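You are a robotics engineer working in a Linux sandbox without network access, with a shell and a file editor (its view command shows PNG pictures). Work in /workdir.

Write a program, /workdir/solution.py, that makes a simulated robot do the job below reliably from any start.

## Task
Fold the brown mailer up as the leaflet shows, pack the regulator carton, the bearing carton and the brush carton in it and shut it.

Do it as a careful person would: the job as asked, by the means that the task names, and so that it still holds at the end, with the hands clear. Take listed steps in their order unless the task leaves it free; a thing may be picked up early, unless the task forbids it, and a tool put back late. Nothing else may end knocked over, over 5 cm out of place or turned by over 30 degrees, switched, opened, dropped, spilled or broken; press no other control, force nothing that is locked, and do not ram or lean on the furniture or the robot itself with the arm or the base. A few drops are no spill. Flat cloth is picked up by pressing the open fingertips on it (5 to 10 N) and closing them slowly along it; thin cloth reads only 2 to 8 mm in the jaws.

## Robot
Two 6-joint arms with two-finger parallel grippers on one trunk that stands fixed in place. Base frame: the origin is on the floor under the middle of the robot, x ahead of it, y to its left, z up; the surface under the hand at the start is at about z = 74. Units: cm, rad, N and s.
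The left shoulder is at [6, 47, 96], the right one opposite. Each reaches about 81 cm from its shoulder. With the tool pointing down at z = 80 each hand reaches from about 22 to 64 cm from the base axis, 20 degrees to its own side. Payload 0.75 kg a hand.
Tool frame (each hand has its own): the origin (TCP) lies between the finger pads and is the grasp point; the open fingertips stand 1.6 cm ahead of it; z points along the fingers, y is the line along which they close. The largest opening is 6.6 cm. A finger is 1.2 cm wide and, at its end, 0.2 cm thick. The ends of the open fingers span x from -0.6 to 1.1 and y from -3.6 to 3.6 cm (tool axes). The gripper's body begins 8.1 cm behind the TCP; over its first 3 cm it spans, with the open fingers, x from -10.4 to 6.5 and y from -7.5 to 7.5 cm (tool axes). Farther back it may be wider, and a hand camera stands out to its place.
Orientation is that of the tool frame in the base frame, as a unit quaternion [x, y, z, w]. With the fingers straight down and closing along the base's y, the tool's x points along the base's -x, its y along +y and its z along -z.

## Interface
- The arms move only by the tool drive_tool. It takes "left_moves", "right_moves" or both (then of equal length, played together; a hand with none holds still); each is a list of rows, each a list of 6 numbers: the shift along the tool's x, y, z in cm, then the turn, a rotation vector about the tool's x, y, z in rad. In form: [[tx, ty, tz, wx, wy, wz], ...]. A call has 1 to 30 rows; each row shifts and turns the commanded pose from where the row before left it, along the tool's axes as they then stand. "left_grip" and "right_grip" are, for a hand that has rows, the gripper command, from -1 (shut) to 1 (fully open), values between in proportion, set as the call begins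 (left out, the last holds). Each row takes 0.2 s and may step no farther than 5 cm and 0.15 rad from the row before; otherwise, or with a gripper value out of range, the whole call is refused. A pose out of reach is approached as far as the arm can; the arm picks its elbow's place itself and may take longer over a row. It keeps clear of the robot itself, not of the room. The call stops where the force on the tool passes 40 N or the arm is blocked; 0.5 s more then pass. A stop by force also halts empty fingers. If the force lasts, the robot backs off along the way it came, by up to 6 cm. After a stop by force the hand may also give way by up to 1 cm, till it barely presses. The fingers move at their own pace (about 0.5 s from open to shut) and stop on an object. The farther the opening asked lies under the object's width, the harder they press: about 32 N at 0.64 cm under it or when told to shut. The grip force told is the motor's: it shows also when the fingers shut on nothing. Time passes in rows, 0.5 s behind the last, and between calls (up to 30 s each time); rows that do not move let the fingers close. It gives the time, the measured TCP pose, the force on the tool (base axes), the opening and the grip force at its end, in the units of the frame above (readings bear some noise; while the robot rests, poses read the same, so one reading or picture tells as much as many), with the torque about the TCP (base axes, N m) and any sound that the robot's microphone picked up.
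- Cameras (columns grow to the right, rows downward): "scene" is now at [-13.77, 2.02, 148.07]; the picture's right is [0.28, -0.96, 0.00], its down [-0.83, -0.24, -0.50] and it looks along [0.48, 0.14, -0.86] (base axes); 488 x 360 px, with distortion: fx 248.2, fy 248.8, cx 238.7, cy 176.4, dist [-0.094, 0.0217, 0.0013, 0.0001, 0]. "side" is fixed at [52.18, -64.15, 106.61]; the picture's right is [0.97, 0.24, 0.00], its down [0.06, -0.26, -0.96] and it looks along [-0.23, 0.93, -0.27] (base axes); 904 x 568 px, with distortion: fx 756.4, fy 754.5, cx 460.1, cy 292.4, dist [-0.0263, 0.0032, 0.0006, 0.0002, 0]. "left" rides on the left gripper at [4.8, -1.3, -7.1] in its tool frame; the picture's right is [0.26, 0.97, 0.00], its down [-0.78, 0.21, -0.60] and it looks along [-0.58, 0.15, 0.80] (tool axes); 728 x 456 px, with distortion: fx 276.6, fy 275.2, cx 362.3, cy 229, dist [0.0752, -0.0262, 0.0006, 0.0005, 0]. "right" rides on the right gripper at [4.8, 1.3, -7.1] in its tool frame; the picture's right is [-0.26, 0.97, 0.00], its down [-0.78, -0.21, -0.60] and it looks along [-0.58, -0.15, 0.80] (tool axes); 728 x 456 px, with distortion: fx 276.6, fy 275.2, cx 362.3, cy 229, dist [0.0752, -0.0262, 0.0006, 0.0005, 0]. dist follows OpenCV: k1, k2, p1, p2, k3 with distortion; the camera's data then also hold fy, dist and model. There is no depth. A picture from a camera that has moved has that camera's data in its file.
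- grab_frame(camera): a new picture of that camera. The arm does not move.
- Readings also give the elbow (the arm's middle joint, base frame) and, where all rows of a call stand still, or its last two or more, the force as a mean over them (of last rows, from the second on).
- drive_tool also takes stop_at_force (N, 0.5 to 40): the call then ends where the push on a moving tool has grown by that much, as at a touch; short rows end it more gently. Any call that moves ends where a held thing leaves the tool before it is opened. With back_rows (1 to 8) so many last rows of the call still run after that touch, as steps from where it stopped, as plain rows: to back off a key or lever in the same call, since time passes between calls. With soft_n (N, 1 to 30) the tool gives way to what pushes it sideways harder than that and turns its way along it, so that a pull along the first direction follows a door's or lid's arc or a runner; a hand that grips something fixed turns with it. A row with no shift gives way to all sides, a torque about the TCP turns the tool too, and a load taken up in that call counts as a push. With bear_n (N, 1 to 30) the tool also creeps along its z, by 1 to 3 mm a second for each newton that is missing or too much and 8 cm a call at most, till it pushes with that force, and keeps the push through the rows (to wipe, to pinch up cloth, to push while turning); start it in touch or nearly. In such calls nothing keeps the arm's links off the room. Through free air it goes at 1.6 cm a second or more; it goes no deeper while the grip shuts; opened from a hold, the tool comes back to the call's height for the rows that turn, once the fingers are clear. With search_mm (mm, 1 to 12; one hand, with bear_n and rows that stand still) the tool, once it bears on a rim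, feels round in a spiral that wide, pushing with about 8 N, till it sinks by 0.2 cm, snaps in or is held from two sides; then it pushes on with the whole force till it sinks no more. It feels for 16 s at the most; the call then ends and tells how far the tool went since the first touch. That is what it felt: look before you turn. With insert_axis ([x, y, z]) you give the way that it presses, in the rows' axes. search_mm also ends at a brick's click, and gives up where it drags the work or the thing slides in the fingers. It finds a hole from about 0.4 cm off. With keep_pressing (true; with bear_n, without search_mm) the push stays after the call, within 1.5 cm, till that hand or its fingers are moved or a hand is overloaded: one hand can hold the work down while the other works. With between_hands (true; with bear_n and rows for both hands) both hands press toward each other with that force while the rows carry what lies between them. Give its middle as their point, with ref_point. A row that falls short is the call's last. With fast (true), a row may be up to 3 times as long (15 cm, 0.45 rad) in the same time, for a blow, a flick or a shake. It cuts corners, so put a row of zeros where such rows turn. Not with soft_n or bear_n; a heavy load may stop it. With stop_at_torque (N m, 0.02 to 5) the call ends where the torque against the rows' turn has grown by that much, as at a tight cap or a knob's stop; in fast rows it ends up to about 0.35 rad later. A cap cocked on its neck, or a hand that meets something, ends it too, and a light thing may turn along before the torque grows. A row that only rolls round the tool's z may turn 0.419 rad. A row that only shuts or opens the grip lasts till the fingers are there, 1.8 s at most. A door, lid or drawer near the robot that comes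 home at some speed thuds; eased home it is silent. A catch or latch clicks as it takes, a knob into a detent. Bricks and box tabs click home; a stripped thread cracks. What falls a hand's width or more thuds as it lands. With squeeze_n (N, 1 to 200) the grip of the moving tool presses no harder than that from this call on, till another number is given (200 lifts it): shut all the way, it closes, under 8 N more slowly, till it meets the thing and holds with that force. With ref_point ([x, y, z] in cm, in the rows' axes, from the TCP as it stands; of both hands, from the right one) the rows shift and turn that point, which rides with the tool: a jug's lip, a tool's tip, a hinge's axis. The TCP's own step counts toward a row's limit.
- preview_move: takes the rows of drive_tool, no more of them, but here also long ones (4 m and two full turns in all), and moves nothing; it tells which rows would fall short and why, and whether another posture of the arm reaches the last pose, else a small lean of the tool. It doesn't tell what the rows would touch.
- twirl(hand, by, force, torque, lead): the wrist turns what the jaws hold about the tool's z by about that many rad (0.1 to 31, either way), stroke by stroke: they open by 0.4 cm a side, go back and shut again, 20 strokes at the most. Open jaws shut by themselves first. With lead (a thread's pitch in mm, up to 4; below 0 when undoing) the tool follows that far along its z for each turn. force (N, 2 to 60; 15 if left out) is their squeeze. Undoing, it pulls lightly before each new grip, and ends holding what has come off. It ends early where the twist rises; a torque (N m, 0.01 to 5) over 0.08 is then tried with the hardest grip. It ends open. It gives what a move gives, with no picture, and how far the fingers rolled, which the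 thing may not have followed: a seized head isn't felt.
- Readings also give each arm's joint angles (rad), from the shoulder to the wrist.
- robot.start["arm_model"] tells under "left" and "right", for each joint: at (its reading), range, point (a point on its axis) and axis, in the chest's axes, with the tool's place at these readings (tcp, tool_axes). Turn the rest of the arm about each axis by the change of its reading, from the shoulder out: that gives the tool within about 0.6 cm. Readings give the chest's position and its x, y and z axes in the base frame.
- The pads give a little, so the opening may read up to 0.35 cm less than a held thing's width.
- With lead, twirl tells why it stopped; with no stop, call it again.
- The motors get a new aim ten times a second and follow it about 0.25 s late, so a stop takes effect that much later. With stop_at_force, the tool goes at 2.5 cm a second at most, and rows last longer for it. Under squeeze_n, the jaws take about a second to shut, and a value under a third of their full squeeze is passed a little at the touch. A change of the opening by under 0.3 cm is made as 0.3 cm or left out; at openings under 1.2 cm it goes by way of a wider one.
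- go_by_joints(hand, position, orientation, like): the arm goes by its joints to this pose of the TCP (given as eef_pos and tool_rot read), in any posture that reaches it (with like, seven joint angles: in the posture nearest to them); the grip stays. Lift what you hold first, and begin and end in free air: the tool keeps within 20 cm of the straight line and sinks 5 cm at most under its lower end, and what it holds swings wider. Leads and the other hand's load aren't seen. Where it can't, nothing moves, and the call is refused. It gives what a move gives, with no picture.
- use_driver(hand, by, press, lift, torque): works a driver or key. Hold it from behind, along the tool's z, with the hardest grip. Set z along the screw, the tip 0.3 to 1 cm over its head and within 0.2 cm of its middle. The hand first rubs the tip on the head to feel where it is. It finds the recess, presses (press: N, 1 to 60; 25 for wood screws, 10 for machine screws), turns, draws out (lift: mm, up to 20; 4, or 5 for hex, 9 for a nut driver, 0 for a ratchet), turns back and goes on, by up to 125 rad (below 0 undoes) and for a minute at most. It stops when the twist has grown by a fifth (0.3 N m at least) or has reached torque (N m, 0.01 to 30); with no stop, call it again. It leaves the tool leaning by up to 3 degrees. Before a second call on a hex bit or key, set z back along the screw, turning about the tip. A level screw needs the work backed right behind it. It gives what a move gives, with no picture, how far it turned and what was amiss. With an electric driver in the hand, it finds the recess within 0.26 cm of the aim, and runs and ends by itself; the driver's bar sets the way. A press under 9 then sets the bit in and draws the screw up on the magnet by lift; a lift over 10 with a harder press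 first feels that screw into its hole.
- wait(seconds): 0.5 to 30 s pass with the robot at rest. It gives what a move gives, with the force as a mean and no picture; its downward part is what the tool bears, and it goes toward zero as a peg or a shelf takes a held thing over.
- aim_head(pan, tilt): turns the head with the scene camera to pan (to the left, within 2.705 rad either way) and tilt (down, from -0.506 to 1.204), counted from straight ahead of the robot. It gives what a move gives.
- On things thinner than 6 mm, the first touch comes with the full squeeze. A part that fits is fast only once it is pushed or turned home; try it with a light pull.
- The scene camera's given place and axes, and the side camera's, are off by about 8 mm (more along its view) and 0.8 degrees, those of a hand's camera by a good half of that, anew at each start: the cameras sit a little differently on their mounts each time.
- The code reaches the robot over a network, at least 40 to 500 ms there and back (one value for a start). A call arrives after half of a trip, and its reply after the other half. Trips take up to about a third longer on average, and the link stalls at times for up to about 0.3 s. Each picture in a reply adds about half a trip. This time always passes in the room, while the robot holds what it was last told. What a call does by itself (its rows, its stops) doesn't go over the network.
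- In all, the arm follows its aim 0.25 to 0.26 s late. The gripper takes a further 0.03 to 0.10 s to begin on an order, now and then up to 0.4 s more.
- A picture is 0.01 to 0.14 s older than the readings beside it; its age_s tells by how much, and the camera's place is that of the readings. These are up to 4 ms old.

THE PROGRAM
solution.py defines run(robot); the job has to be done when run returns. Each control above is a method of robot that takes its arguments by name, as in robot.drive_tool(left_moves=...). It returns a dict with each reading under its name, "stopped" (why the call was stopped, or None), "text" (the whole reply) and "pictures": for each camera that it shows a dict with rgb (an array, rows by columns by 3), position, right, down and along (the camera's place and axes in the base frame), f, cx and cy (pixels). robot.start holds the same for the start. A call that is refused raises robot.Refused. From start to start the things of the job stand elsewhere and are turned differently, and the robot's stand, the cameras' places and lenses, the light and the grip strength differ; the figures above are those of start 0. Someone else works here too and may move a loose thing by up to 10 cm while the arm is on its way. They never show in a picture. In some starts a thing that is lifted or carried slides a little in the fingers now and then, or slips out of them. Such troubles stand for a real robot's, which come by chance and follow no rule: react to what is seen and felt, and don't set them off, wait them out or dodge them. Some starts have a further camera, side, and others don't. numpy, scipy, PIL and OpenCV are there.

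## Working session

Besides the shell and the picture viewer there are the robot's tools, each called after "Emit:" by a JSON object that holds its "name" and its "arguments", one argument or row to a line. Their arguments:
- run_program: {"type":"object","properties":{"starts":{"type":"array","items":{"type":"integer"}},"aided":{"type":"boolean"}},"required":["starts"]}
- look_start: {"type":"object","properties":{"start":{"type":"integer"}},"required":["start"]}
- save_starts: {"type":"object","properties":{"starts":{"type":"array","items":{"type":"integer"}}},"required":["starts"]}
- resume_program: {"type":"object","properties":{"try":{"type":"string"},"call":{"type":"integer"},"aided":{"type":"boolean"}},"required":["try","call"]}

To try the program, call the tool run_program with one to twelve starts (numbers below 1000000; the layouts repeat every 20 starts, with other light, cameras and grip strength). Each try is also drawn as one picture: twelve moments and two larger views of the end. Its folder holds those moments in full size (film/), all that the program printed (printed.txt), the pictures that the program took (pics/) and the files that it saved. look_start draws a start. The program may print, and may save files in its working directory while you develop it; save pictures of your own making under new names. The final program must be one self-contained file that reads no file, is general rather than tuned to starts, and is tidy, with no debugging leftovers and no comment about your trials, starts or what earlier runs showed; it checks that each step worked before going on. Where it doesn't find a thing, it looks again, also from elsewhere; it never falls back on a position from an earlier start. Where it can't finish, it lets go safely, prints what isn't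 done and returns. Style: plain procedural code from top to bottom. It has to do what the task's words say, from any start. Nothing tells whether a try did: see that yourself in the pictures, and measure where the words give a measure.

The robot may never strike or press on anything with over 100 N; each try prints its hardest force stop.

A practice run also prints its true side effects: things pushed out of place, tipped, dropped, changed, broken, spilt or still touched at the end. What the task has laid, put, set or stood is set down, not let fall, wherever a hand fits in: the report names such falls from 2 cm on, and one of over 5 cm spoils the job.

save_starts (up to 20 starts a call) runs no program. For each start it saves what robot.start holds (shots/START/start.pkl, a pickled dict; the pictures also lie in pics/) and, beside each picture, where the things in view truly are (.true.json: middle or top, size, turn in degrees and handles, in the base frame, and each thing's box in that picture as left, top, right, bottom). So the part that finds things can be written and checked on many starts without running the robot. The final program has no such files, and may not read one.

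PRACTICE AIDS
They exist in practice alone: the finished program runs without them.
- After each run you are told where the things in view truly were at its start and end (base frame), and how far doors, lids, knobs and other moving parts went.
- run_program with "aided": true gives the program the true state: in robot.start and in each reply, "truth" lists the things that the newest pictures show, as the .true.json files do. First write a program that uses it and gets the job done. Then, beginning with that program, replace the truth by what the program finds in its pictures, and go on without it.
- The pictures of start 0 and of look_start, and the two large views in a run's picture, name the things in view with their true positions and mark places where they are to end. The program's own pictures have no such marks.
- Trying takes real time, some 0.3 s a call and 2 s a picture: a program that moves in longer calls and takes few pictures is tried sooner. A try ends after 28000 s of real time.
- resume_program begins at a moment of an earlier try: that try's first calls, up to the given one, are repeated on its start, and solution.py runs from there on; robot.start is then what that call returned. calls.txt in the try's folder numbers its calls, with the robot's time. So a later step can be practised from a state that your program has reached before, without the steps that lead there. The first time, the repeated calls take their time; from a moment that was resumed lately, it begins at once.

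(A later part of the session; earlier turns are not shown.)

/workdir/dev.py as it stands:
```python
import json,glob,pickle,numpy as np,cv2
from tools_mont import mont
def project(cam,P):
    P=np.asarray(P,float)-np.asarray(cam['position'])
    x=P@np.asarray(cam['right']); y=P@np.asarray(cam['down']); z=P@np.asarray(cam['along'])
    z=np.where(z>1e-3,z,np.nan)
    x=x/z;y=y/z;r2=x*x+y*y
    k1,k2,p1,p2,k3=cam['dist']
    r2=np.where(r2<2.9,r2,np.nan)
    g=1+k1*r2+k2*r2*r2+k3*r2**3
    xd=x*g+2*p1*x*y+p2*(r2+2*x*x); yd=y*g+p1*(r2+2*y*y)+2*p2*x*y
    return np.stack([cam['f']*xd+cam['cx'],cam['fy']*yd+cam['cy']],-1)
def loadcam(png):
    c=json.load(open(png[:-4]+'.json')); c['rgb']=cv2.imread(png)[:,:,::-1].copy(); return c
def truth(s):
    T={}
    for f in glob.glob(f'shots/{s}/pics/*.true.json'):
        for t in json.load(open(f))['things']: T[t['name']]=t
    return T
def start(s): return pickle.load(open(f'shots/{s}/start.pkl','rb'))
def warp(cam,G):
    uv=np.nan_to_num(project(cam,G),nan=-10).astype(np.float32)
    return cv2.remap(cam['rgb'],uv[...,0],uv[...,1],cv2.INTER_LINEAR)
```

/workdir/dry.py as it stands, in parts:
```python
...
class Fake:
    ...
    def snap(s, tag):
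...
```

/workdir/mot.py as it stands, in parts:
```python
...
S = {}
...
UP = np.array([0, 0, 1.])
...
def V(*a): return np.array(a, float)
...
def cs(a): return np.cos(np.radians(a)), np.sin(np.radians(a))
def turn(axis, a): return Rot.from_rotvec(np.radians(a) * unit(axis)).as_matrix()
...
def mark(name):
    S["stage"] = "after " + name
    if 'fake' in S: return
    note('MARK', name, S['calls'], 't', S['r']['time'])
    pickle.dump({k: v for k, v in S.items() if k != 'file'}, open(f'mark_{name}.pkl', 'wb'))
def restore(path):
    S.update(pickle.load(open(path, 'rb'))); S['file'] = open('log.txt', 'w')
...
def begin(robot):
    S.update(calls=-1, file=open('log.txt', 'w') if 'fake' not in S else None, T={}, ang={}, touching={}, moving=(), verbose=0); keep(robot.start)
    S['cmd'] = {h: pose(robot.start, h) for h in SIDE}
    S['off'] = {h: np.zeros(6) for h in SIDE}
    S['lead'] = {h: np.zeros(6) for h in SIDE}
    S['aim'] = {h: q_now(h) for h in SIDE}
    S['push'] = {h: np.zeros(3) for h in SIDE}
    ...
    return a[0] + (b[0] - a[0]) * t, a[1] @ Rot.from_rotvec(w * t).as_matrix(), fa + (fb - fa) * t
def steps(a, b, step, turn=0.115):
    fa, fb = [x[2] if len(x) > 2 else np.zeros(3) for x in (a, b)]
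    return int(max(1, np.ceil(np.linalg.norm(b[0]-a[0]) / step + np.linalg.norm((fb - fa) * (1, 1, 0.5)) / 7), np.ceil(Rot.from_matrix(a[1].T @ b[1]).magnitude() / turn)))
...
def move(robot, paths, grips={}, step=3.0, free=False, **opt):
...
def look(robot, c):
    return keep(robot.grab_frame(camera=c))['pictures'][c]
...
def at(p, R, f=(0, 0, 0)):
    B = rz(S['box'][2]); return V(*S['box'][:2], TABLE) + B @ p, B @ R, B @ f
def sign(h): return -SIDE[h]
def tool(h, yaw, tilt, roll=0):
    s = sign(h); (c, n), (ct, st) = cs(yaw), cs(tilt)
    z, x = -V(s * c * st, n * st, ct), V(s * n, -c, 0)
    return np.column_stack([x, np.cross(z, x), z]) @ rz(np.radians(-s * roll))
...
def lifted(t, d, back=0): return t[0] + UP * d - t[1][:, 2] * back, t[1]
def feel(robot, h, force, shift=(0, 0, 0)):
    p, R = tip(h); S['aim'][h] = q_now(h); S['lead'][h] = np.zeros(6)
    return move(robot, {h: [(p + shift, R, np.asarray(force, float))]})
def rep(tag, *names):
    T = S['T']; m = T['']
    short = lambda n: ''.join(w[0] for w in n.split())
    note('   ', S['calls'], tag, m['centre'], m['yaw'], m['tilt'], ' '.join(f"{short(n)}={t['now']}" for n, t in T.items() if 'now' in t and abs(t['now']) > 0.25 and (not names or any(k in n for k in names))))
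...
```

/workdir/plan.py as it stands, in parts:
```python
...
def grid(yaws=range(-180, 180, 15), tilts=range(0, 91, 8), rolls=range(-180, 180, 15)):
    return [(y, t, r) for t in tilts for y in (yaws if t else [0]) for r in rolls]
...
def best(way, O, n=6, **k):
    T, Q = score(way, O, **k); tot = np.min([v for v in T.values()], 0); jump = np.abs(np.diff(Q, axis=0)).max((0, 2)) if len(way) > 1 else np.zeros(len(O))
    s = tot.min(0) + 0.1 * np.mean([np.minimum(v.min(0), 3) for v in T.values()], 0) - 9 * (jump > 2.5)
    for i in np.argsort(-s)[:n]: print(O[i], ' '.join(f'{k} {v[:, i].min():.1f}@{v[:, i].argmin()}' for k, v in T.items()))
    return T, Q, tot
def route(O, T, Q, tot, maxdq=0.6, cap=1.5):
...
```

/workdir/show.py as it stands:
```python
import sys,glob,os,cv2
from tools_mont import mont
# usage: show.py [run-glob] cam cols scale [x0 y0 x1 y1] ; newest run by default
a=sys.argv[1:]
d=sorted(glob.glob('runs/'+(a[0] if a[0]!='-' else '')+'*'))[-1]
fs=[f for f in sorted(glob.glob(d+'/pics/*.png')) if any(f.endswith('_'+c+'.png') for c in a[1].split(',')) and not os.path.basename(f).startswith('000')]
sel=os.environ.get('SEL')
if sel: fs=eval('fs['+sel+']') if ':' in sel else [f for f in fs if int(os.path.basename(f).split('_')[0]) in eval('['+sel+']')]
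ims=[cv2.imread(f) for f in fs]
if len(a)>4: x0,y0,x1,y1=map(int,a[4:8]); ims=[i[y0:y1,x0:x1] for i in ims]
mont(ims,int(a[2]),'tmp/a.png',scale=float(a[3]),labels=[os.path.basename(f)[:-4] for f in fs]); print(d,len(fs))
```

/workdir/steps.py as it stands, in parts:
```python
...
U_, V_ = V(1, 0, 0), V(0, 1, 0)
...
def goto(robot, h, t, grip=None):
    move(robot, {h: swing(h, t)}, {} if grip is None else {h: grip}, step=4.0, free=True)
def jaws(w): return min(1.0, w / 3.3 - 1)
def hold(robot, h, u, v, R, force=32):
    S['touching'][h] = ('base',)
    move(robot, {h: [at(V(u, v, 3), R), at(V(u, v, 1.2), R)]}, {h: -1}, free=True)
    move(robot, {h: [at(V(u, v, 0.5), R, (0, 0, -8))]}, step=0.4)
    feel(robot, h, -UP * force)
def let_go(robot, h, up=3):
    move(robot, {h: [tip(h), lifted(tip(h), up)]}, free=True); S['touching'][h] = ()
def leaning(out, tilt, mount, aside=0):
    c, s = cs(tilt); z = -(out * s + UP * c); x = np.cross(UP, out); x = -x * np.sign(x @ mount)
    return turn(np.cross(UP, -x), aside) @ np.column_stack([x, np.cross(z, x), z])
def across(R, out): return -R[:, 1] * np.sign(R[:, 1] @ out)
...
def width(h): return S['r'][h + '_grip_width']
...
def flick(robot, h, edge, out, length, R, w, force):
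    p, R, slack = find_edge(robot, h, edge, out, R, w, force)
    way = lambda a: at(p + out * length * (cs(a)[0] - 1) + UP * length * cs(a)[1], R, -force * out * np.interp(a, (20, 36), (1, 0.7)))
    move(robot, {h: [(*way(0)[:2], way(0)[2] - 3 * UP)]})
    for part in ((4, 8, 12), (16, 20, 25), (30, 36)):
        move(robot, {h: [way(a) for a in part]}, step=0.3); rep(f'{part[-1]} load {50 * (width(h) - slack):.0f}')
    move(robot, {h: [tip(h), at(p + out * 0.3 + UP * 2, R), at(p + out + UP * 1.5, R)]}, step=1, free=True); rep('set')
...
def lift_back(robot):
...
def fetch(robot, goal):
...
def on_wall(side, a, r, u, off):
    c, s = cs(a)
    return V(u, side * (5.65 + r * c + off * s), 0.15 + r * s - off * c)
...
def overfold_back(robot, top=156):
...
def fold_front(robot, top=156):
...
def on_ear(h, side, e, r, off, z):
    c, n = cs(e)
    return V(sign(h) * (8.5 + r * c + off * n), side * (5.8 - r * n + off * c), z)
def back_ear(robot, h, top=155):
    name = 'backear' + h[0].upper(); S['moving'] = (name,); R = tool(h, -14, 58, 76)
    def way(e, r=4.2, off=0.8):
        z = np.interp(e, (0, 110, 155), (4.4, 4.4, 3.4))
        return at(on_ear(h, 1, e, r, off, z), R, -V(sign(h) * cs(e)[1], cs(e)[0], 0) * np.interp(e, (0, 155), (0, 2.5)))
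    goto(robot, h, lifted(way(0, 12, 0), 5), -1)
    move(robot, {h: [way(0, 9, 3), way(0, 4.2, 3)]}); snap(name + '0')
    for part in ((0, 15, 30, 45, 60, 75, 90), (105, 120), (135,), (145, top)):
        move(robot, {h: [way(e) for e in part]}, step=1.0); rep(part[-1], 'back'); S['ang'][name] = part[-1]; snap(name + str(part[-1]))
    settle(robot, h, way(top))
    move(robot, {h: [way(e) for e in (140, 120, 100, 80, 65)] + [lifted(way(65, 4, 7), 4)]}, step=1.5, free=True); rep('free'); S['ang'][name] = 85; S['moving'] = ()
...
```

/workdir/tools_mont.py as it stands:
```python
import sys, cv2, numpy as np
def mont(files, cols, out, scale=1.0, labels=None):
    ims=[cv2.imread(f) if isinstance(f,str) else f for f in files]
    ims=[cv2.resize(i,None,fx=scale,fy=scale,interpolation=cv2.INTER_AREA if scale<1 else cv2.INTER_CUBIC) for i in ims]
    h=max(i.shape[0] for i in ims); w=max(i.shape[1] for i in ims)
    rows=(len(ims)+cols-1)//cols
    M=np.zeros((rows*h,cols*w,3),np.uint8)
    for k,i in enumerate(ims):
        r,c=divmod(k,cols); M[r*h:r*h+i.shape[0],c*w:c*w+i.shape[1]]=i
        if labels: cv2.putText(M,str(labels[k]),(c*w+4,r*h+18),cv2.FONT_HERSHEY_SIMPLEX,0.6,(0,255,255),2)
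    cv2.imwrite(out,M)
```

```bash
cd /workdir; cat runs/022_start10/log.txt; python show.py - side 3 0.55 150 100 750 568
```

```text
    52 152 [38.2, 6.4, 74.1] -88.0 0 bw=140.3 rfe=1.4 rbe=-6.3 lbe=-5.9 rwt=1.4 llw=19.6 l=1.6 tf=1.2 rlw=-0.8
    54 miss [1.47 0.19 0.73] F [10.5, -3.6, 14.9] [38.2, 6.4, 74.1] -88.0 0 bw=145.8 rfe=1.4 rbe=-19.3 lbe=-19.3
    55 miss [1.36 0.24 0.64] F [14.9, -4.0, 11.9] [38.2, 6.4, 74.1] -88.0 0 bw=147.3 rfe=1.4 rbe=-23.7 lbe=-23.7
    56 miss [1.15 0.36 0.57] F [15.3, -3.0, 12.6] [38.2, 6.4, 74.1] -88.0 0 bw=149.2 rfe=1.4 rbe=-28.5 lbe=-28.5
    57 top [38.2, 6.4, 74.1] -88.0 0 bw=149.2 rfe=1.4 rbe=-28.7 lbe=-28.7 rwt=1.6 llw=19.6 l=1.5 tf=1.2 rlw=-0.8
    59 free [37.9, 6.4, 74.1] -87.0 0 bw=83.9 rfe=1.3 rbe=-11.3 lbe=-11.3 rwt=1.6 llw=19.7 l=1.5 tf=0.6 rlw=-0.7
MARK d 59 t 129.2
  edge 1.01 0.03 z -0.11 -0.05 load 6.5 3.9
    68 12 load 10 [38.2, 6.4, 74.2] -88.0 0 fw=7.1 bw=83.7 rfe=1.3 rbe=-11.3 lfe=0.4 lbe=-11.3 rwt=1.6 llw=19.7 l=1.4 tf=0.6 rlw=-0.7
    69 25 load 10 [38.3, 6.4, 74.2] -88.0 0 fw=21.8 bw=83.7 rfe=1.3 rbe=-11.3 lfe=0.4 lbe=-11.3 rwt=1.6 llw=19.7 l=1.4 tf=0.6 rlw=-0.7
    70 36 load 8 [38.3, 6.4, 74.1] -89.0 0 fw=30.8 bw=83.7 rfe=1.3 rbe=-11.3 lfe=0.4 lbe=-11.3 rwt=1.6 llw=19.7 l=1.4 tf=0.6 rlw=-0.7
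    71 set [38.3, 6.4, 74.1] -89.0 0 fw=9.7 bw=83.7 rfe=1.3 rbe=-11.3 lfe=0.4 lbe=-11.3 rwt=1.6 llw=19.7 l=1.4 tf=0.6 rlw=-0.7
    74 40 [38.3, 6.4, 74.2] -89.0 1 fw=33.3 bw=83.6 row=0.4 rfe=1.3 rbe=-11.3 lfe=0.4 lbe=-11.3 rwt=1.6 llw=19.7 l=1.4 tf=0.6 rlw=-0.7
    75 110 [38.3, 6.4, 74.1] -89.0 0 fw=92.1 bw=83.6 rfe=-0.7 rbe=-11.3 lfe=0.4 lbe=-11.3 rwt=1.6 llw=19.7 l=1.4 tf=0.6 rlw=-0.7
    76 free [38.3, 6.4, 74.1] -89.0 0 fw=44.5 bw=83.5 rfe=-0.7 rbe=-11.3 lfe=0.4 lbe=-11.3 rwt=1.6 llw=19.7 l=1.4 tf=0.6 rlw=-0.7
    78 150 [38.3, 6.4, 74.1] -89.0 0 fw=133.8 bw=83.5 rfe=-0.7 rbe=-11.3 lbe=-11.3 rwt=1.6 llw=19.7 l=1.4 tf=0.6 rlw=-0.7
    80 miss [ 0.04 -0.28  0.91] F [-8.0, 6.7, 27.4] [38.3, 6.3, 74.1] -89.0 0 fw=146.8 bw=83.5 rfe=-18.8 rbe=-11.3 lfe=-18.7 lbe=-11.3
    81 miss [ 0.23 -0.26  0.62] F [-8.2, 8.5, 27.8] [38.3, 6.3, 74.1] -89.0 0 fw=150.1 bw=83.5 rfe=-27.9 rbe=-11.3 lfe=-27.8 lbe=-11.3
    82 miss [ 0.37 -0.24  0.33] F [-8.8, 7.5, 29.1] [38.3, 6.3, 74.1] -89.0 0 fw=153.4 bw=83.5 rfe=-38.1 rbe=-11.3 lfe=-38.1 lbe=-11.3
    82 top [38.3, 6.3, 74.1] -89.0 0 fw=153.4 bw=83.5 rfe=-38.1 rbe=-11.3 lfe=-38.1 lbe=-11.3 rwt=1.6 llw=19.7 l=1.4 tf=0.6 rlw=-0.7
    83 free [38.3, 6.3, 74.1] -89.0 0 fw=84.5 bw=83.5 rfe=-18.5 rbe=-11.3 lfe=-18.5 lbe=-11.3 rwt=1.7 llw=19.7 l=1.4 tf=0.6 rlw=-0.7
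MARK f 84 t 177.1
    89 90 [38.3, 6.3, 74.2] -89.0 0 bw=83.5 rbe=-11.3 lbe=81.3
    90 120 [38.3, 6.3, 74.1] -89.0 0 bw=77.0 rbe=-11.3 lbe=108.4
    91 135 [38.3, 6.3, 74.1] -89.0 0 bw=73.5 rbe=-11.3 lbe=121.4
    92 155 [38.3, 6.3, 74.1] -89.0 0 bw=70.2 rbe=-11.3 lbe=138.9
    93 miss [-0.05  0.08 -0.34] F [2.0, -0.7, -3.3] [38.3, 6.3, 74.1] -89.0 0 fw=84.5 bw=70.2 rfe=-18.5 rbe=-11.3 lfe=-18.5 lbe=138.1
    94 miss [-0.1   0.03  0.01] F [0.2, -1.5, -3.6] [38.3, 6.3, 74.1] -89.0 0 fw=84.5 bw=70.2 rfe=-18.5 rbe=-11.3 lfe=-18.5 lbe=137.4
    95 free [38.3, 6.3, 74.1] -89.0 0 fw=84.5 bw=70.2 rfe=-18.5 rbe=-11.3 lfe=-18.5 lbe=74.6 rwt=1.7 llw=19.7 l=1.4 tf=0.6 rlw=-0.7
MARK e1 95 t 202.4
    99 80 [38.4, 6.3, 74.1] -89.0 0 fw=134.9 rfe=-18.5 lfe=-0.4
    100 120 [38.4, 6.3, 74.1] -89.0 0 fw=136.0 rfe=-18.4 lfe=-6.5
    101 squeezed 3.83 [38.4, 6.3, 74.1] -89.0 0 fw=130.9 rfe=-18.4 lfe=-6.5
    102 squeezed 2.21 [38.4, 6.3, 74.1] -89.0 0 fw=116.1 rfe=-18.4 lfe=-6.5
    103 free [38.4, 6.3, 74.2] -89.0 0 fw=116.1 bw=70.1 low=-0.5 rfe=-18.4 rbe=-11.2 lfe=-2.7 lbe=74.5 rwt=1.7 llw=19.7 l=1.4 tf=0.6 lwt=0.8 liw=0.8 rlw=-0.7
MARK e2 104 t 218.2
MARK e3 109 t 227.5
    112 90 [38.4, 6.3, 74.3] -89.0 1 bw=71.3 rbe=79.3 lbe=74.5
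    113 120 [38.4, 6.3, 74.2] -89.0 0 bw=76.2 rbe=107.8 lbe=74.5
    114 135 [38.4, 6.3, 74.2] -89.0 0 bw=71.6 rbe=120.0 lbe=74.5
    115 155 [38.4, 6.3, 74.2] -89.0 0 bw=67.4 rbe=135.9 lbe=74.5
    116 miss [ 0.2  -0.08 -0.17] F [0.0, -1.1, 2.1] [38.4, 6.3, 74.2] -89.0 0 fw=84.6 bw=67.3 rfe=-18.4 rbe=136.9 lfe=-2.7 lbe=74.5
    117 miss [-0.06 -0.07 -0.37] F [2.6, 2.2, -2.3] [38.4, 6.3, 74.2] -89.0 0 fw=84.6 bw=67.3 rfe=-18.4 rbe=135.8 lfe=-2.7 lbe=74.5
    118 free [38.4, 6.3, 74.2] -89.0 0 fw=84.6 bw=67.3 rfe=-18.4 rbe=73.5 lfe=-2.7 lbe=74.5 rwt=1.2 llw=19.8 l=1.4 tf=0.6 lwt=1.6 liw=0.8 rlw=-0.7
    122 80 [39.1, 6.6, 74.6] -86.0 3 fw=127.2 rfe=15.0 lfe=-3.2
123 r aim [ 5.6 -4.6  4. ] err [ 4.19  2.13 -0.26] F [-3.  2.  5.] w 5.35 stopped in row 5 (left hand): the force on the tool passed its limit at 44 N (the readings are from after the 
    123 120 [40.4, 7.2, 74.5] -82.0 2 fw=126.2 rfe=13.5 lfe=-3.2
    124 squeezed 3.78 [39.9, 9.9, 74.5] -84.0 3 fw=121.9 rfe=15.7 lfe=-3.2
    125 squeezed 2.21 [39.2, 10.4, 74.5] -87.0 2 fw=120.8 rfe=15.1 lfe=-3.2
    126 free [37.1, 4.4, 78.3] -85.0 12 fw=107.6 bw=67.3 row=-1.9 low=-8.2 rfe=8.5 rbe=73.2 lfe=-3.2 lbe=74.2 rwt=1.2 llw=19.8 l=1.4 tf=0.6 lwt=6.9 liw=9.8 rlw=-0.7 riw=1.2
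MARK e4 128 t 261.4
runs/022_start10 4
```

View /workdir/tmp/a.png

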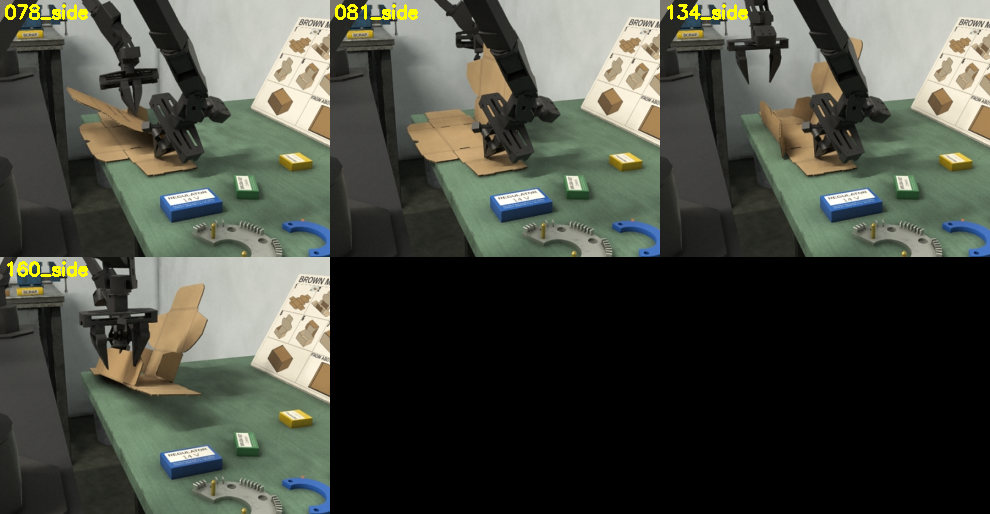

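```bash
cd /workdir
cat > tmp/p1.py <<'E'
import sys; sys.path.insert(0,'/workdir')
from plan import *
from steps import on_ear
for side in (-1,1):
  z=2.8
  other={('backearR' if side<0 else 'frontearR'): (90 if side<0 else -15)}
  way=[]
  for e,a in ((-15,84),(30,84),(60,84),(90,84),(115,78),(135,72),(155,68)):
    ang=dict(back=84,front=84,**other); ang['front' if side<0 else 'back']=a; n=('front' if side<0 else 'back')+'earR'; ang[n]=e
    way.append(dict(p=on_ear('right',side,e,4.4,0.7,z)+V(0,side*z/np.tan(np.radians(a)),0),ang=ang,work=(n,),n=V(cs(e)[1],side*cs(e)[0],0),least=np.interp(e,(0,150),(0.1,0.35))))
  O=grid(range(-60,61,10),range(24,71,6))
  T,Q,tot=best(way,O,2); route(O,T,Q,tot)
E
python tmp/p1.py
```

```text
(-10, 48, 90) body 2.3@4 finger 0.5@6 flank 0.4@0 table 4.3@0 beam 2.6@0 ik 1.3@0
(-10, 48, -75) body 2.5@0 finger 0.5@6 flank 0.4@0 table 0.5@0 beam 2.9@0 ik 1.8@6
0 (-20, 48, 60) body 2.5 finger 4.3 flank 1.6 table 3.9 beam 2.4 ik 2.4
1 (-20, 48, 60) body 2.8 finger 4.4 flank 2.4 table 3.9 beam 5.6 ik 2.2
2 (-20, 48, 60) body 2.6 finger 4.0 flank 2.5 table 3.9 beam 7.3 ik 1.9
3 (-10, 54, 75) body 2.8 finger 2.1 flank 2.7 table 2.7 beam 8.5 ik 3.3
4 (0, 60, 75) body 2.7 finger 1.5 flank 2.7 table 1.5 beam 9.7 ik 3.5
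5 (0, 54, 90) body 2.0 finger 2.1 flank 2.0 table 3.2 beam 9.2 ik 3.2
6 (10, 54, 105) body 1.6 finger 1.7 flank 1.8 table 2.7 beam 8.5 ik 1.8
(10, 42, 75) body -0.2@3 finger 0.6@6 flank 0.2@6 table 4.6@0 beam 14.9@3 ik 2.4@6
(10, 36, -105) body -0.2@1 finger 0.8@6 flank 0.0@6 table 3.9@0 beam 14.7@3 ik 2.3@6
0 (20, 54, -180) body 2.4 finger 3.3 flank 1.7 table 1.9 beam 19.0 ik 1.8
1 (10, 54, -180) body 1.7 finger 3.3 flank 2.5 table 1.9 beam 13.9 ik 3.0
2 (0, 54, -180) body 1.9 finger 3.1 flank 2.7 table 1.9 beam 10.4 ik 3.6
3 (0, 54, -180) body 1.9 finger 2.5 flank 3.2 table 1.9 beam 9.5 ik 3.5
4 (-10, 54, 165) body 2.2 finger 2.9 flank 3.0 table 1.5 beam 8.1 ik 3.1
5 (-10, 54, 165) body 1.5 finger 2.3 flank 2.2 table 1.5 beam 9.1 ik 2.8
6 (-20, 54, 165) body 1.7 finger 1.7 flank 2.0 table 1.5 beam 9.0 ik 1.9
```

```bash
cd /workdir; python - <<'E'
s=open('steps.py').read()
i=s.index('def back_ear')
s=s[:i]+'''def push_ear(robot, h, side, top=160):
    name = ('back' if side > 0 else 'front') + 'ear' + h[0].upper(); S['moving'] = (name,); wall = name[:-4]
    def way(e, r=4.3, off=0.75):
        f = lambda *y: np.interp(e, (30, 90, 120, 160), y)
        R = tool(h, f(5, -10, -14, -15), 58, 76) if side > 0 else tool(h, f(-20, -10, 0, 8), f(48, 54, 57, 54), f(60, 75, 80, 100))
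        z = 3.4 if side > 0 else 2.9
        return at(on_ear(h, side, e, r, off, z) + V_ * side * z * f(0.1, 0.12, 0.25, 0.4), R, -V(sign(h) * cs(e)[1], side * cs(e)[0], 0) * np.interp(e, (0, 155), (0, 2.5)))
    goto(robot, h, lifted(way(0, 12, 1), 5), -1)
    move(robot, {h: [way(0, 9, 3.6), way(-20, 4.4, 2)]}); snap(name + '0')
    for part in ((-20, 0, 15, 30), (45, 60, 75, 90), (105, 120, 135), (145, top)):
        move(robot, {h: [way(e) for e in part]}, step=1.0); rep(part[-1], wall); S['ang'][name] = part[-1]; snap(name + str(part[-1]))
    move(robot, {h: [way(e) for e in (140, 120, 100, 80)] + [lifted(way(80, 4, 9), 3)]}, step=1.5, free=True); rep('free', wall); S['ang'][name] = 88; S['moving'] = ()
def right_wall(robot, h, side, top=93):
    R = tool(h, 10, 58, 76) if side > 0 else tool(h, -20, 45, 60)
    way = lambda a, u=6.5: at(on_wall(side, a, 5.3, sign(h) * u, 0.7), R); S['moving'] = ('front', 'back')
    goto(robot, h, lifted(way(50, 20), 4), -1)
    move(robot, {h: [way(50, 14), way(50), way(70), way(top)]}, step=1.5); rep('pushed', 'front', 'back')
    move(robot, {h: [way(70), way(55), lifted(way(50, 20), 4)]}, free=True); rep('free', 'front', 'back'); S['moving'] = ()
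'''
open('steps.py','w').write(s)
E
cat > solution.py <<'E'
import sys; sys.path.insert(0,'/workdir')
from steps import *
def run(robot):
    begin(robot)
    if 'fake' in S:
        S['box']=V(35.5,1.3,np.radians(-92.65)); lift_back(robot); fetch(robot,V(38.5,7,np.radians(-90))); overfold_back(robot); fold_front(robot)
    else: restore('/workdir/runs/022_start10/mark_f.pkl')
    goto(robot,'left',at(V(-20,-6,14),tool('left',0,25,90)))
    push_ear(robot,'left',1); push_ear(robot,'left',-1); look(robot,'side'); mark('e2')
    goto(robot,'left',at(V(-17,0,8),tool('left',10,38))); hold(robot,'left',-14.8,0,tool('left',10,38)); let_go(robot,'right',8); mark('e3')
    push_ear(robot,'right',1); push_ear(robot,'right',-1); look(robot,'side'); mark('e4')
    right_wall(robot,'right',-1); right_wall(robot,'right',1); look(robot,'side'); look(robot,'scene'); rep('end'); mark('e5')
E
python dry.py 10 | grep -v snap
```

```text
   call 47 None {'l:table': 0.3}
   call 81 None {'l:table': 0.6}
   call 82 None {'l:table': 0.6}
   call 83 None {'l:table': 0.6}
   call 84 None {'l:table': 0.6, 'lf:wingL': 0.8, 'lb:frontearL': 1.0, 'lb:wingL': 0.3}
   call 85 None {'l:table': 0.6, 'lf:back': -0.1, 'lf:lid': 0.0, 'lf:wingL': -0.1, 'lb:frontearL': 0.7, 'lb:wingL': -0.1}
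   call 86 None {'l:table': 0.6, 'lf:back': 0.1, 'lf:lid': 0.5, 'lf:wingL': -0.1, 'lb:frontearL': 0.6, 'lb:wingL': -0.1}
   call 90 None {'l:table': 0.9}
   call 91 None {'l:table': 0.4}
   call 92 None {'l:table': 0.9, 'lf:front': -0.1}
   !!! ROW TOO LONG left [1.09571, -0.39179, -0.30475, -0.0169, -0.01392, -0.14991]
   call 93 None {'l:table': 0.4, 'lf:front': -0.1}
   call 101 after e3 {'r:table': 0.6}
   call 102 after e3 {'r:table': 0.6}
   call 103 after e3 {'r:table': 0.6}
   call 104 after e3 {'r:table': 0.6, 'rf:wingR': 0.8, 'rb:frontearR': 1.0, 'rb:wingR': 0.3}
   call 105 after e3 {'r:table': 0.6, 'rf:back': -0.1, 'rf:lid': 0.0, 'rf:wingR': -0.1, 'rb:frontearR': 0.7, 'rb:wingR': -0.1}
   call 106 after e3 {'r:table': 0.6, 'rf:back': 0.1, 'rf:lid': 0.5, 'rf:wingR': -0.1, 'rb:frontearR': 0.6, 'rb:wingR': -0.1}
   call 110 after e3 {'r:table': 0.9}
   call 111 after e3 {'r:table': 0.4}
   call 112 after e3 {'r:table': 0.9, 'rf:front': -0.1}
   call 113 after e3 {'r:table': 0.4, 'rf:front': -0.1}
   call 116 after e4 {'r:q5': 0.9, 'rf:frontearR': -0.1}
   call 117 after e4 {'r:q5': 1.0, 'rf:frontearR': 0.5}
   call 119 after e4 {'r:table': 0.9, 'rf:lid': -0.0, 'rf:backearR': -0.1, 'rf:wingR': -0.1, 'rb:wingR': -0.1}
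   call 120 after e4 {'rf:lid': 0.9, 'rf:backearR': 0.9, 'rf:wingR': 0.0, 'rb:wingR': -0.1}
time 274 calls 122
```

```bash
cd /workdir; python - <<'E'
s=open('mot.py').read()
s=s.replace("def steps(a, b, step, turn=0.115)","def steps(a, b, step, turn=0.105)")
open('mot.py','w').write(s)
s=open('steps.py').read()
s=s.replace("R = tool(h, 10, 58, 76) if side > 0 else tool(h, -20, 45, 60)","R = tool(h, 38, 52, 30) if side > 0 else tool(h, -20, 48, 60)")
s=s.replace("    goto(robot, h, lifted(way(50, 20), 4), -1)\n","    goto(robot, h, at(V(sign(h) * 21, 0, 9), tool(h, 0, 52, 60)), -1); goto(robot, h, lifted(way(50, 20), 4))\n")
open('steps.py','w').write(s)
E
python dry.py 10 | grep -v snap | tail -6
```

```text
   call 114 after e3 {'r:table': 0.9, 'rf:front': -0.1}
   call 115 after e3 {'r:table': 0.4, 'rf:front': -0.1}
   call 119 after e4 {'rf:frontearR': -0.1}
   call 120 after e4 {'rf:frontearR': 0.5}
[('run', 12), ('right_wall', 141)] right cannot reach [48.1 -7.  77.8] [-0.49  0.62 -0.62] [ 0.46861336  1.23832197  0.63996395  0.88480124  1.5296867  -0.88360298]
time 287 calls 122
```

```bash
cd /workdir; sed -i 's/R = tool(h, 38, 52, 30) if side > 0 else tool(h, -20, 48, 60)/R = tool(h, 20, 58, 10) if side > 0 else tool(h, -25, 52, 60)/; s/way = lambda a, u=6.5: at(on_wall(side, a, 5.3, sign(h) \* u, 0.7), R)/way = lambda a, u=7.3: at(on_wall(side, a, 5.3, sign(h) * u, 0.6), R)/' steps.py; python dry.py 10 | grep -v snap | tail -5
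```

```text
   call 113 after e3 {'r:table': 0.4}
   call 114 after e3 {'r:table': 0.9, 'rf:front': -0.1}
   call 115 after e3 {'r:table': 0.4, 'rf:front': -0.1}
[('run', 12), ('right_wall', 141)] right cannot reach [29.  -1.6 77.8] [ 0.33  0.71 -0.62] [ 1.08542132  0.5605203   2.13893975  3.05556828  0.46634104 -2.57132568]
time 277 calls 118
```

Emit:
{"name": "resume_program", "arguments": {
  "try": "runs/022_start10",
  "call": 84,
  "aided": true
}}

```text
start 10: the program ran to its end; ended at 278 s after 47 calls; force stops 0; side effects: mailer left side is still touched; picture: runs/023_start10/film.png
truly, at the start (base frame, cm): brown mailer middle [35.5, 1.3, 74.1], turned -93.0 degrees; regulator carton middle [36.8, -30.8, 75.0], turned 1.0 degrees; brown mailer inside top [35.9, 1.3, 74.3], turned -93.0 degrees; bearing carton middle [62.8, -21.8, 74.8], turned 87.0 degrees; brush carton middle [48.1, -28.0, 74.8], turned 67.0 degrees; brown mailer front wall middle [26.4, 1.7, 74.1], turned to -0.0 degrees (shut 90.0, open 0.0); brown mailer back wall middle [44.6, 0.9, 74.1], turned to -0.0 degrees (shut 90.0, open 0.0); brown mailer right outer wall middle [34.9, -10.9, 74.1], turned to -0.0 degrees (shut 90.0, open 0.0); brown mailer left outer wall middle [36.0, 13.6, 74.1], turned to -0.0 degrees (shut 90.0, open 0.0); large heat sink middle [39.2, -43.3, 75.4], turned -84.0 degrees; brown mailer right front ear middle [26.0, -9.3, 74.1], turned to -0.0 degrees (shut 90.0, open 0.0); brown mailer right back ear middle [43.9, -10.1, 74.1], turned to 0.0 degrees (shut 90.0, open 0.0); brown mailer left front ear middle [27.0, 12.7, 74.1], turned to -0.0 degrees (shut 90.0, open 0.0); lead frame middle [49.9, -44.6, 74.4], turned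 -98.0 degrees; brown mailer left back ear middle [44.9, 11.9, 74.1], turned to 0.0 degrees (shut 90.0, open 0.0); brown mailer right wall top middle [34.8, -14.7, 74.1], turned to 0.0 degrees (shut 90.0, open 0.0)
truly, at the end (base frame, cm): brown mailer middle [38.3, 6.4, 74.2], turned -89.0 degrees; regulator carton middle [36.8, -30.8, 75.0], turned 1.0 degrees; brown mailer inside top [38.7, 6.4, 74.3], turned -89.0 degrees; bearing carton middle [62.8, -21.8, 74.8], turned 87.0 degrees; brush carton middle [48.1, -28.0, 74.8], turned 67.0 degrees; brown mailer left wall top middle [37.9, 22.4, 74.1], turned to 1.5 degrees (shut 90.0, open 0.0); brown mailer left outer wall middle [38.0, 18.7, 74.1], turned to -0.1 degrees (shut 90.0, open 0.0); brown mailer left inner wall middle [37.8, 26.2, 74.2], turned to -0.0 degrees (shut 90.0, open 0.0); brown mailer left front ear middle [34.7, 14.9, 77.7], turned to 86.4 degrees (shut 90.0, open 0.0); brown mailer left back ear middle [43.0, 15.4, 78.2], turned to 79.8 degrees (shut 90.0, open 0.0); brown mailer right lid wing middle [49.8, -3.6, 85.2], turned to -0.1 degrees (shut 90.0, open 0.0); brown mailer right inner wall middle [38.8, -13.4, 74.2], turned to -0.0 degrees (shut 90.0, open 0.0); brown mailer right wall top middle [38.7, -9.7, 74.2], turned to 0.7 degrees (shut 90.0, open 0.0); brown mailer right back ear middle [43.4, -2.6, 78.2], turned to 77.0 degrees (shut 90.0, open 0.0); brown mailer left lid wing middle [48.5, 16.7, 85.6], turned to 19.8 degrees (shut 90.0, open 0.0); brown mailer right outer wall middle [38.6, -5.9, 74.2], turned to -0.2 degrees (shut 90.0, open 0.0)
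truly, parts that move: brown mailer front wall turns from 90 (shut) to 0 (open) degrees: -0 at the start, -0.1 to 153.4 on the way, 85.2 at the end; brown mailer back wall turns from 90 (shut) to 0 (open) degrees: -0 at the start, -0 to 149.2 on the way, 72.9 at the end; brown mailer right outer wall turns from 90 (shut) to 0 (open) degrees: -0 at the start, -0.4 to 0.4 on the way, -0.2 at the end; brown mailer left outer wall turns from 90 (shut) to 0 (open) degrees: -0 at the start, -0.1 to 4.9 on the way, -0.1 at the end; brown mailer right front ear turns from 90 (shut) to 0 (open) degrees: -0 at the start, -38.1 to 163.4 on the way, 83.8 at the end; brown mailer right back ear turns from 90 (shut) to 0 (open) degrees: 0 at the start, -28.7 to 151.5 on the way, 77 at the end; brown mailer left front ear turns from 90 (shut) to 0 (open) degrees: -0 at the start, -38.1 to 168.9 on the way, 86.4 at the end; brown mailer left back ear turns from 90 (shut) to 0 (open) degrees: 0 at the start, -28.7 to 157.9 on the way, 79.8 at the end
```

```bash
cd /workdir; cat runs/023_start10/log.txt | cut -c1-170; python show.py - side 3 0.62 150 130 650 568
```

```text
    89 30 [38.3, 6.3, 74.1] -89.0 0 bw=83.5 rbe=-11.3 lbe=18.8
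    90 90 [38.3, 6.3, 74.1] -89.0 0 bw=83.5 rbe=-11.3 lbe=82.1
    91 135 [38.3, 6.3, 74.1] -89.0 0 bw=69.7 rbe=-11.3 lbe=130.9
    92 160 [38.3, 6.3, 74.1] -89.0 0 bw=64.5 rbe=-11.3 lbe=157.9
    93 free [38.3, 6.3, 74.1] -89.0 0 bw=64.5 rbe=-11.2 lbe=80.0
    96 30 [38.3, 6.3, 74.1] -89.0 0 fw=85.0 rfe=-18.5 lfe=21.8
    97 90 [38.3, 6.3, 74.2] -89.0 0 fw=87.9 rfe=-18.5 lfe=84.6
    98 135 [38.3, 6.3, 74.1] -89.0 0 fw=74.9 rfe=-18.5 lfe=135.6
    99 160 [38.3, 6.3, 74.1] -89.0 0 fw=73.0 rfe=-18.5 lfe=168.9
    100 free [38.3, 6.3, 74.1] -89.0 0 fw=73.0 rfe=-18.5 lfe=86.6
MARK e2 101 t 215.9
MARK e3 106 t 225.2
    109 30 [38.3, 6.3, 74.2] -89.0 0 bw=65.7 rbe=16.7 lbe=80.0
    110 90 [38.3, 6.3, 74.2] -89.0 0 bw=65.7 rbe=76.9 lbe=80.0
    111 135 [38.3, 6.3, 74.2] -89.0 0 bw=68.9 rbe=125.7 lbe=80.0
    112 160 [38.3, 6.3, 74.1] -89.0 0 bw=58.5 rbe=151.5 lbe=80.0
    113 free [38.3, 6.3, 74.2] -89.0 0 bw=58.5 rbe=77.0 lbe=80.0
    116 30 [38.3, 6.3, 74.2] -89.0 0 fw=84.3 rfe=19.5 lfe=86.6
    117 90 [38.3, 6.3, 74.2] -89.0 0 fw=90.5 rfe=82.3 lfe=86.6
    118 135 [38.3, 6.3, 74.2] -89.0 0 fw=72.8 rfe=134.4 lfe=86.6
    119 160 [38.3, 6.3, 74.2] -89.0 0 fw=66.1 rfe=163.4 lfe=86.6
    120 free [38.3, 6.4, 74.2] -89.0 0 fw=66.1 rfe=83.8 lfe=86.5
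MARK e4 121 t 256.2
    124 pushed [38.3, 6.4, 74.2] -89.0 0 fw=87.3 bw=60.5 rfe=83.8 rbe=77.0 lfe=86.5 lbe=80.0
    125 free [38.3, 6.4, 74.2] -89.0 0 fw=85.2 bw=60.5 rfe=83.8 rbe=77.0 lfe=86.5 lbe=80.0
    128 pushed [38.3, 6.4, 74.9] -89.0 5 fw=85.2 bw=72.9 rfe=83.8 rbe=77.2 lfe=86.5 lbe=79.9
    129 free [38.3, 6.4, 74.2] -89.0 0 fw=85.2 bw=72.9 rfe=83.8 rbe=77.0 lfe=86.4 lbe=79.8
    131 end [38.3, 6.4, 74.2] -89.0 0 fw=85.2 bw=72.9 rfe=83.8 rbe=77.0 lfe=86.4 lbe=79.8 rwt=0.7 llw=19.8 l=0.6 tf=0.6 lwt=1.5
MARK e5 131 t 277.5
runs/023_start10 3
```

View /workdir/tmp/a.png

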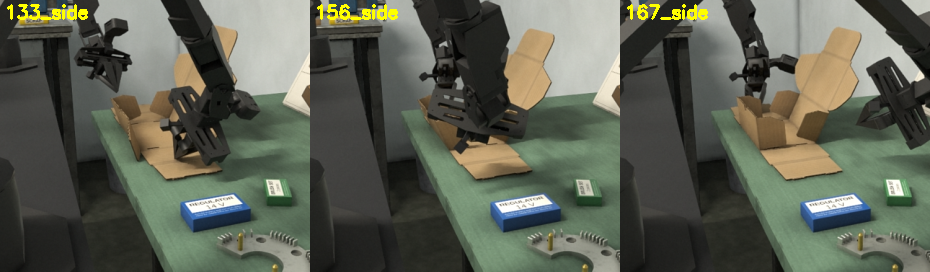

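```bash
cd /workdir
cat >> steps.py <<'E'
def home(robot, h, grip=None):
    goto(robot, h, at(V(sign(h) * 22, -3, 14), tool(h, 0, 12, 90)), grip)
def hold_front(robot, h, u=4.5, force=18):
    s = sign(h); R = leaning(-V_, 0, s * U_, 0); R = turn(V_, s * 12) @ R; p = V(s * u, -5.65, 4.3); S['touching'][h] = ('front',)
    goto(robot, h, at(p + V(s * 2, -1, 9), R), jaws(4))
    move(robot, {h: [at(p + V(0, -0.5, 0), R)]}, free=True)
    move(robot, {h: [at(p, R)] * 5}, {h: -1}); rep(f'held {width(h)}')
    feel(robot, h, -UP * force); rep('pressed')
def raise_side(robot, h):
    s = sign(h); out = s * U_; N = h[0].upper(); S['moving'] = ('outer' + N, 'top' + N, 'inner' + N)
    edge = V(s * 23.18, -1.0, 0); R = leaning(out, 5, V_)
    goto(robot, h, at(edge + 9 * UP, R))
    flick(robot, h, edge, out, 7.1, R, 4.4, 11)
    R = leaning(out, 40, V_); w = 5.0
    def way(a, r, R, f=(0, 0, 0)):
        c, n = cs(a); return at(V(s * (8.82 + r * c), -1, r * n) + across(R, out) * w / 2, R, f)
    move(robot, {h: [way(10, 16, R), way(3, 15.3, R)]}, {h: jaws(w)}, free=True)
    move(robot, {h: [way(0.5, 15.3, R, -3 * UP)]}, step=0.45)
    move(robot, {h: [way(0.5, 13.0, R, -3 * UP)]}, step=0.5); rep('under', 'wall')
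    for part in (((8, 12.6), (16, 12.2), (25, 11.8)), ((35, 11.4), (45, 11), (55, 10.6)), ((65, 10.2), (75, 10), (85, 10), (95, 10))):
        move(robot, {h: [way(a, r, leaning(out, np.interp(a, (10, 50), (40, 15)), V_)) for a, r in part]}, {h: 1}, step=1); rep(part[-1], 'wall'); w = 6.6
    snap('s0')
    R = leaning(out, 15, V_)
    move(robot, {h: [way(a, r, R) for a, r in ((80, 10.5), (65, 11), (50, 12), (50, 20))]}, free=True); rep('free', 'wall')
    S['ang'].update({'outer' + N: 38, 'top' + N: 10, 'inner' + N: 10}); S['moving'] = ()
def roll_side(robot, h):
    s = sign(h); out = s * U_; N = h[0].upper(); parts = ('outer' + N, 'top' + N, 'inner' + N)
    def way(u, z, tilt, w=6.6, f=(0, 0, 0)):
        R = tool(h, 0, tilt, np.interp(tilt, (10, 60), (180, 158)))
        return at(V(s * u, -1.2, z) + across(R, out * cs(tilt)[0] - UP * cs(tilt)[1]) * w / 2, R, f)
    goto(robot, h, at(V(s * 24, -3, 17), tool(h, 0, 12, 90))); goto(robot, h, way(24, 9, 60), jaws(5)); S['moving'] = parts
    move(robot, {h: [way(20, 4.2, 70, 5), way(15, 4.0, 72, 5), way(12.5, 4.6, 74, 5)]}, step=1.5); rep('first', 'wall'); snap('r0')
    move(robot, {h: [way(10.5, 5, 74), way(8.9, 5, 70, f=-3 * out)]}, {h: 1}, step=1); rep('up', 'wall', 'ear'); S['ang'].update(zip(parts, (90, 15, 15))); snap('r1')
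    move(robot, {h: [way(8.9, 5, t, f=-3 * out) for t in (55, 40)]}, step=1); rep('40', 'wall', 'ear'); S['ang'].update(zip(parts, (90, 35, 35))); snap('r2')
    move(robot, {h: [way(8.9, 5, t, f=-2 * out) for t in (25, 12)] + [way(8.9, 4.6, 3, f=-UP * 2)]}, step=1); rep('3', 'wall', 'ear'); S['ang'].update(zip(parts, (90, 55, 55))); snap('r3'); look(robot, 'side')
    for w, z in ((5.2, 3.7), (3.8, 3.0), (2.4, 2.4), (0, 2.2)):
        move(robot, {h: [way(9.0, z, 0, max(w, 1.0))] * 4}, {h: jaws(w)}); rep(f"w {width(h)} {S['r'][h + '_finger_force']}", 'wall', 'ear')
    S['ang'].update(zip(parts, (90, 90, 90))); snap('r4'); look(robot, 'side')
    move(robot, {h: [way(9.0, 2.2, 0, 1)] * 3}, {h: jaws(3.5)}); rep('opened', 'wall', 'ear')
    move(robot, {h: [way(9.0, 12, 0, 1)]}, free=True); rep('free'); S['moving'] = ()
E
cat > solution.py <<'E'
import sys; sys.path.insert(0,'/workdir')
from steps import *
def run(robot):
    begin(robot)
    if 'fake' in S:
        S['box']=V(38.5,6.4,np.radians(-90)); S['ang']=dict(front=85,back=80,frontearL=85,frontearR=85,backearL=80,backearR=80); home(robot,'right'); home(robot,'left')
    else: restore('/workdir/runs/023_start10/mark_e5.pkl')
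    let_go(robot,'left',6); home(robot,'left'); hold_front(robot,'left'); home(robot,'right'); mark('h')
    raise_side(robot,'right'); look(robot,'side'); mark('s1')
    roll_side(robot,'right'); look(robot,'side'); look(robot,'right'); mark('s2')
E
python dry.py 10 r1 r3
```

```text
   call 1 None {'hands': 0.8}
   call 26 after h {'rb:tuck': -0.1}
   snap s0 {'lf:front': -0.1, 'rb:tuck': -0.1}
   call 27 after h {'rb:tuck': 0.4}
   call 33 after s1 {'r:table': -0.7}
   snap r0 {'lf:front': -0.1, 'rf:outerR': -0.1, 'rf:topR': -0.1, 'rf:innerR': -0.1}
   call 34 after s1 {'r:table': -0.1, 'rf:frontearR': -0.1}
   snap r1 {'lf:front': -0.1, 'rf:frontearR': -0.1, 'rf:outerR': -0.1, 'rf:innerR': -0.1}
[('run', 10), ('roll_side', 176)] right cannot reach [38.2 -0.3 81.2] [-0.    0.71 -0.71] [ 0.77339741  0.63951322  1.66161371  1.19789013  0.57735155 -3.06406136]
time 83 calls 34
```

```bash
cd /workdir; cat > tmp/p2.py <<'E'
import sys; sys.path.insert(0,'/workdir')
from steps import *
for h,cy in (('right',7),('right',1),('left',1),('left',7)):
  S['box']=V(38.5,cy,np.radians(-90))
  for yaw in (0,15):
    o=[]
    for t in (0,10,20,30,45,60,75):
        p,R,_=at(V(sign(h)*(9-3.3*cs(t)[0]),-1,5+3.3*cs(t)[1]),tool(h,yaw,t,180+yaw*0)); q=ik(h,p-1.6*R[:,2],R); q6=(q[5]+1.5*np.pi)%(2*np.pi)-1.5*np.pi
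        o.append(f'{t}:{q[3]:.1f},{q[4]:.2f},{q6:.2f}')
    print(h,cy,yaw,' '.join(o))
E
python tmp/p2.py
```

```text
right 7 0 0:0.0,1.34,-2.15 10:0.1,1.07,-2.23 20:0.3,0.84,-2.39 30:0.6,0.66,-2.66 45:1.2,0.56,-3.32 60:1.8,0.72,-3.92 75:2.0,1.01,-4.23
right 7 15 0:0.0,1.34,-2.41 10:0.1,1.13,-2.52 20:0.3,0.96,-2.69 30:0.6,0.85,-2.93 45:1.0,0.81,-3.37 60:1.4,0.93,-3.76 75:1.7,1.15,-4.02
right 1 0 0:0.0,1.14,-2.21 10:0.1,0.93,-2.33 20:0.3,0.74,-2.54 30:0.7,0.61,-2.87 45:1.3,0.60,-3.53 60:1.8,0.81,-4.03 75:2.0,1.11,-4.29
right 1 15 0:0.0,1.14,-2.47 10:0.2,0.99,-2.62 20:0.4,0.87,-2.83 30:0.7,0.80,-3.10 45:1.1,0.83,-3.54 60:1.4,0.99,-3.89 75:1.6,1.23,-4.11
left 1 0 0:-0.0,1.09,-2.23 10:0.1,0.89,-2.37 20:0.4,0.72,-2.59 30:0.7,0.60,-2.94 45:1.3,0.62,-3.59 60:1.7,0.84,-4.06 75:1.9,1.14,-4.31
left 1 15 0:-0.0,1.09,-2.50 10:0.2,0.95,-2.66 20:0.4,0.84,-2.88 30:0.7,0.79,-3.16 45:1.1,0.84,-3.59 60:1.4,1.02,-3.92 75:1.6,1.25,-4.14
left 7 0 0:-0.0,0.97,-2.31 10:0.2,0.80,-2.49 20:0.4,0.67,-2.76 30:0.8,0.60,-3.14 45:1.3,0.68,-3.74 60:1.7,0.92,-4.13 75:1.8,1.21,-4.36
left 7 15 0:-0.0,0.97,-2.58 10:0.2,0.86,-2.77 20:0.5,0.79,-3.03 30:0.7,0.78,-3.32 45:1.1,0.89,-3.72 60:1.3,1.08,-4.01 75:1.5,1.32,-4.20
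```

```bash
cd /workdir; python - <<'E'
s=open('steps.py').read()
s=s.replace("way(a, r, leaning(out, np.interp(a, (10, 50), (40, 15)), V_))","way(a, r, R)").replace("    R = leaning(out, 15, V_)\n","")
s=s.replace("R = tool(h, 0, tilt, np.interp(tilt, (10, 60), (180, 158)))","R = tool(h, 0, tilt, np.interp(tilt, (15, 30, 42), (180, 163, 140)))").replace("return at(V(s * u, -1.2, z) + across(R, out * cs(tilt)[0] - UP * cs(tilt)[1]) * w / 2, R, f)","return at(V(s * u, -1.6, z) + across(R, out * cs(tilt)[0] - UP * cs(tilt)[1]) * w / 2 * (1, 0, 1), R, f)")
s=s.replace("goto(robot, h, way(24, 9, 60), jaws(5))","goto(robot, h, way(26, 6, 42), 1)")
s=s.replace("[way(20, 4.2, 70, 5), way(15, 4.0, 72, 5), way(12.5, 4.6, 74, 5)]","[way(22, 4.5, 42), way(16, 4.5, 42), way(13, 4.7, 42)]")
s=s.replace("[way(10.5, 5, 74), way(8.9, 5, 70, f=-3 * out)]","[way(10.5, 5, 42), way(9.2, 5, 42, f=-3 * out)]").replace("(90, 15, 15)","(90, 35, 35)").replace("for t in (55, 40)]","for t in (36, 30)]").replace("(90, 35, 35))); snap('r2')","(90, 40, 40))); snap('r2')").replace("for t in (25, 12)]","for t in (22, 15)]")
open('steps.py','w').write(s)
E
python dry.py 10 r1 r3 r4; python -c "
import cv2; i=cv2.imread('/workdir/tmp/d.png'); cv2.imwrite('/workdir/tmp/d.png',cv2.resize(i,None,fx=.75,fy=.75,interpolation=cv2.INTER_AREA))"
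```

```text
   call 1 None {'hands': 0.8}
   snap s0 {'lf:front': -0.1}
   snap r0 {'lf:front': -0.1, 'rf:outerR': 0.1, 'rf:topR': -0.1, 'rf:innerR': -0.1}
   call 32 after s1 {'rf:frontearR': 0.1}
   snap r1 {'lf:front': -0.1, 'rf:frontearR': 0.1, 'rf:outerR': -0.1, 'rf:topR': 0.8, 'rf:innerR': -0.1}
   call 33 after s1 {'rf:frontearR': -0.1}
   snap r2 {'lf:front': -0.1, 'rf:frontearR': -0.1, 'rf:outerR': -0.1, 'rf:topR': 0.6, 'rf:innerR': -0.1}
   call 34 after s1 {'rf:frontearR': -0.1, 'hands': 0.3}
   snap r3 {'lf:front': -0.1, 'rf:frontearR': -0.1, 'rf:outerR': -0.1, 'rf:topR': 0.1, 'rf:innerR': -0.0}
   call 36 after s1 {'rf:frontearR': -0.1, 'hands': 0.3}
   call 37 after s1 {'rf:frontearR': -0.1, 'rf:backearR': 0.8, 'hands': 0.4}
   call 38 after s1 {'rf:frontearR': -0.1, 'rf:backearR': 0.5, 'hands': 0.7}
   call 39 after s1 {'rf:frontearR': -0.1, 'rf:backearR': 0.5}
   snap r4 {'lf:front': -0.1, 'rf:frontearR': -0.1, 'rf:backearR': 0.5, 'rf:outerR': -0.1, 'rf:topR': -0.1, 'rf:innerR': -0.1}
   call 41 after s1 {'rf:backearR': 1.0}
time 84 calls 44
```

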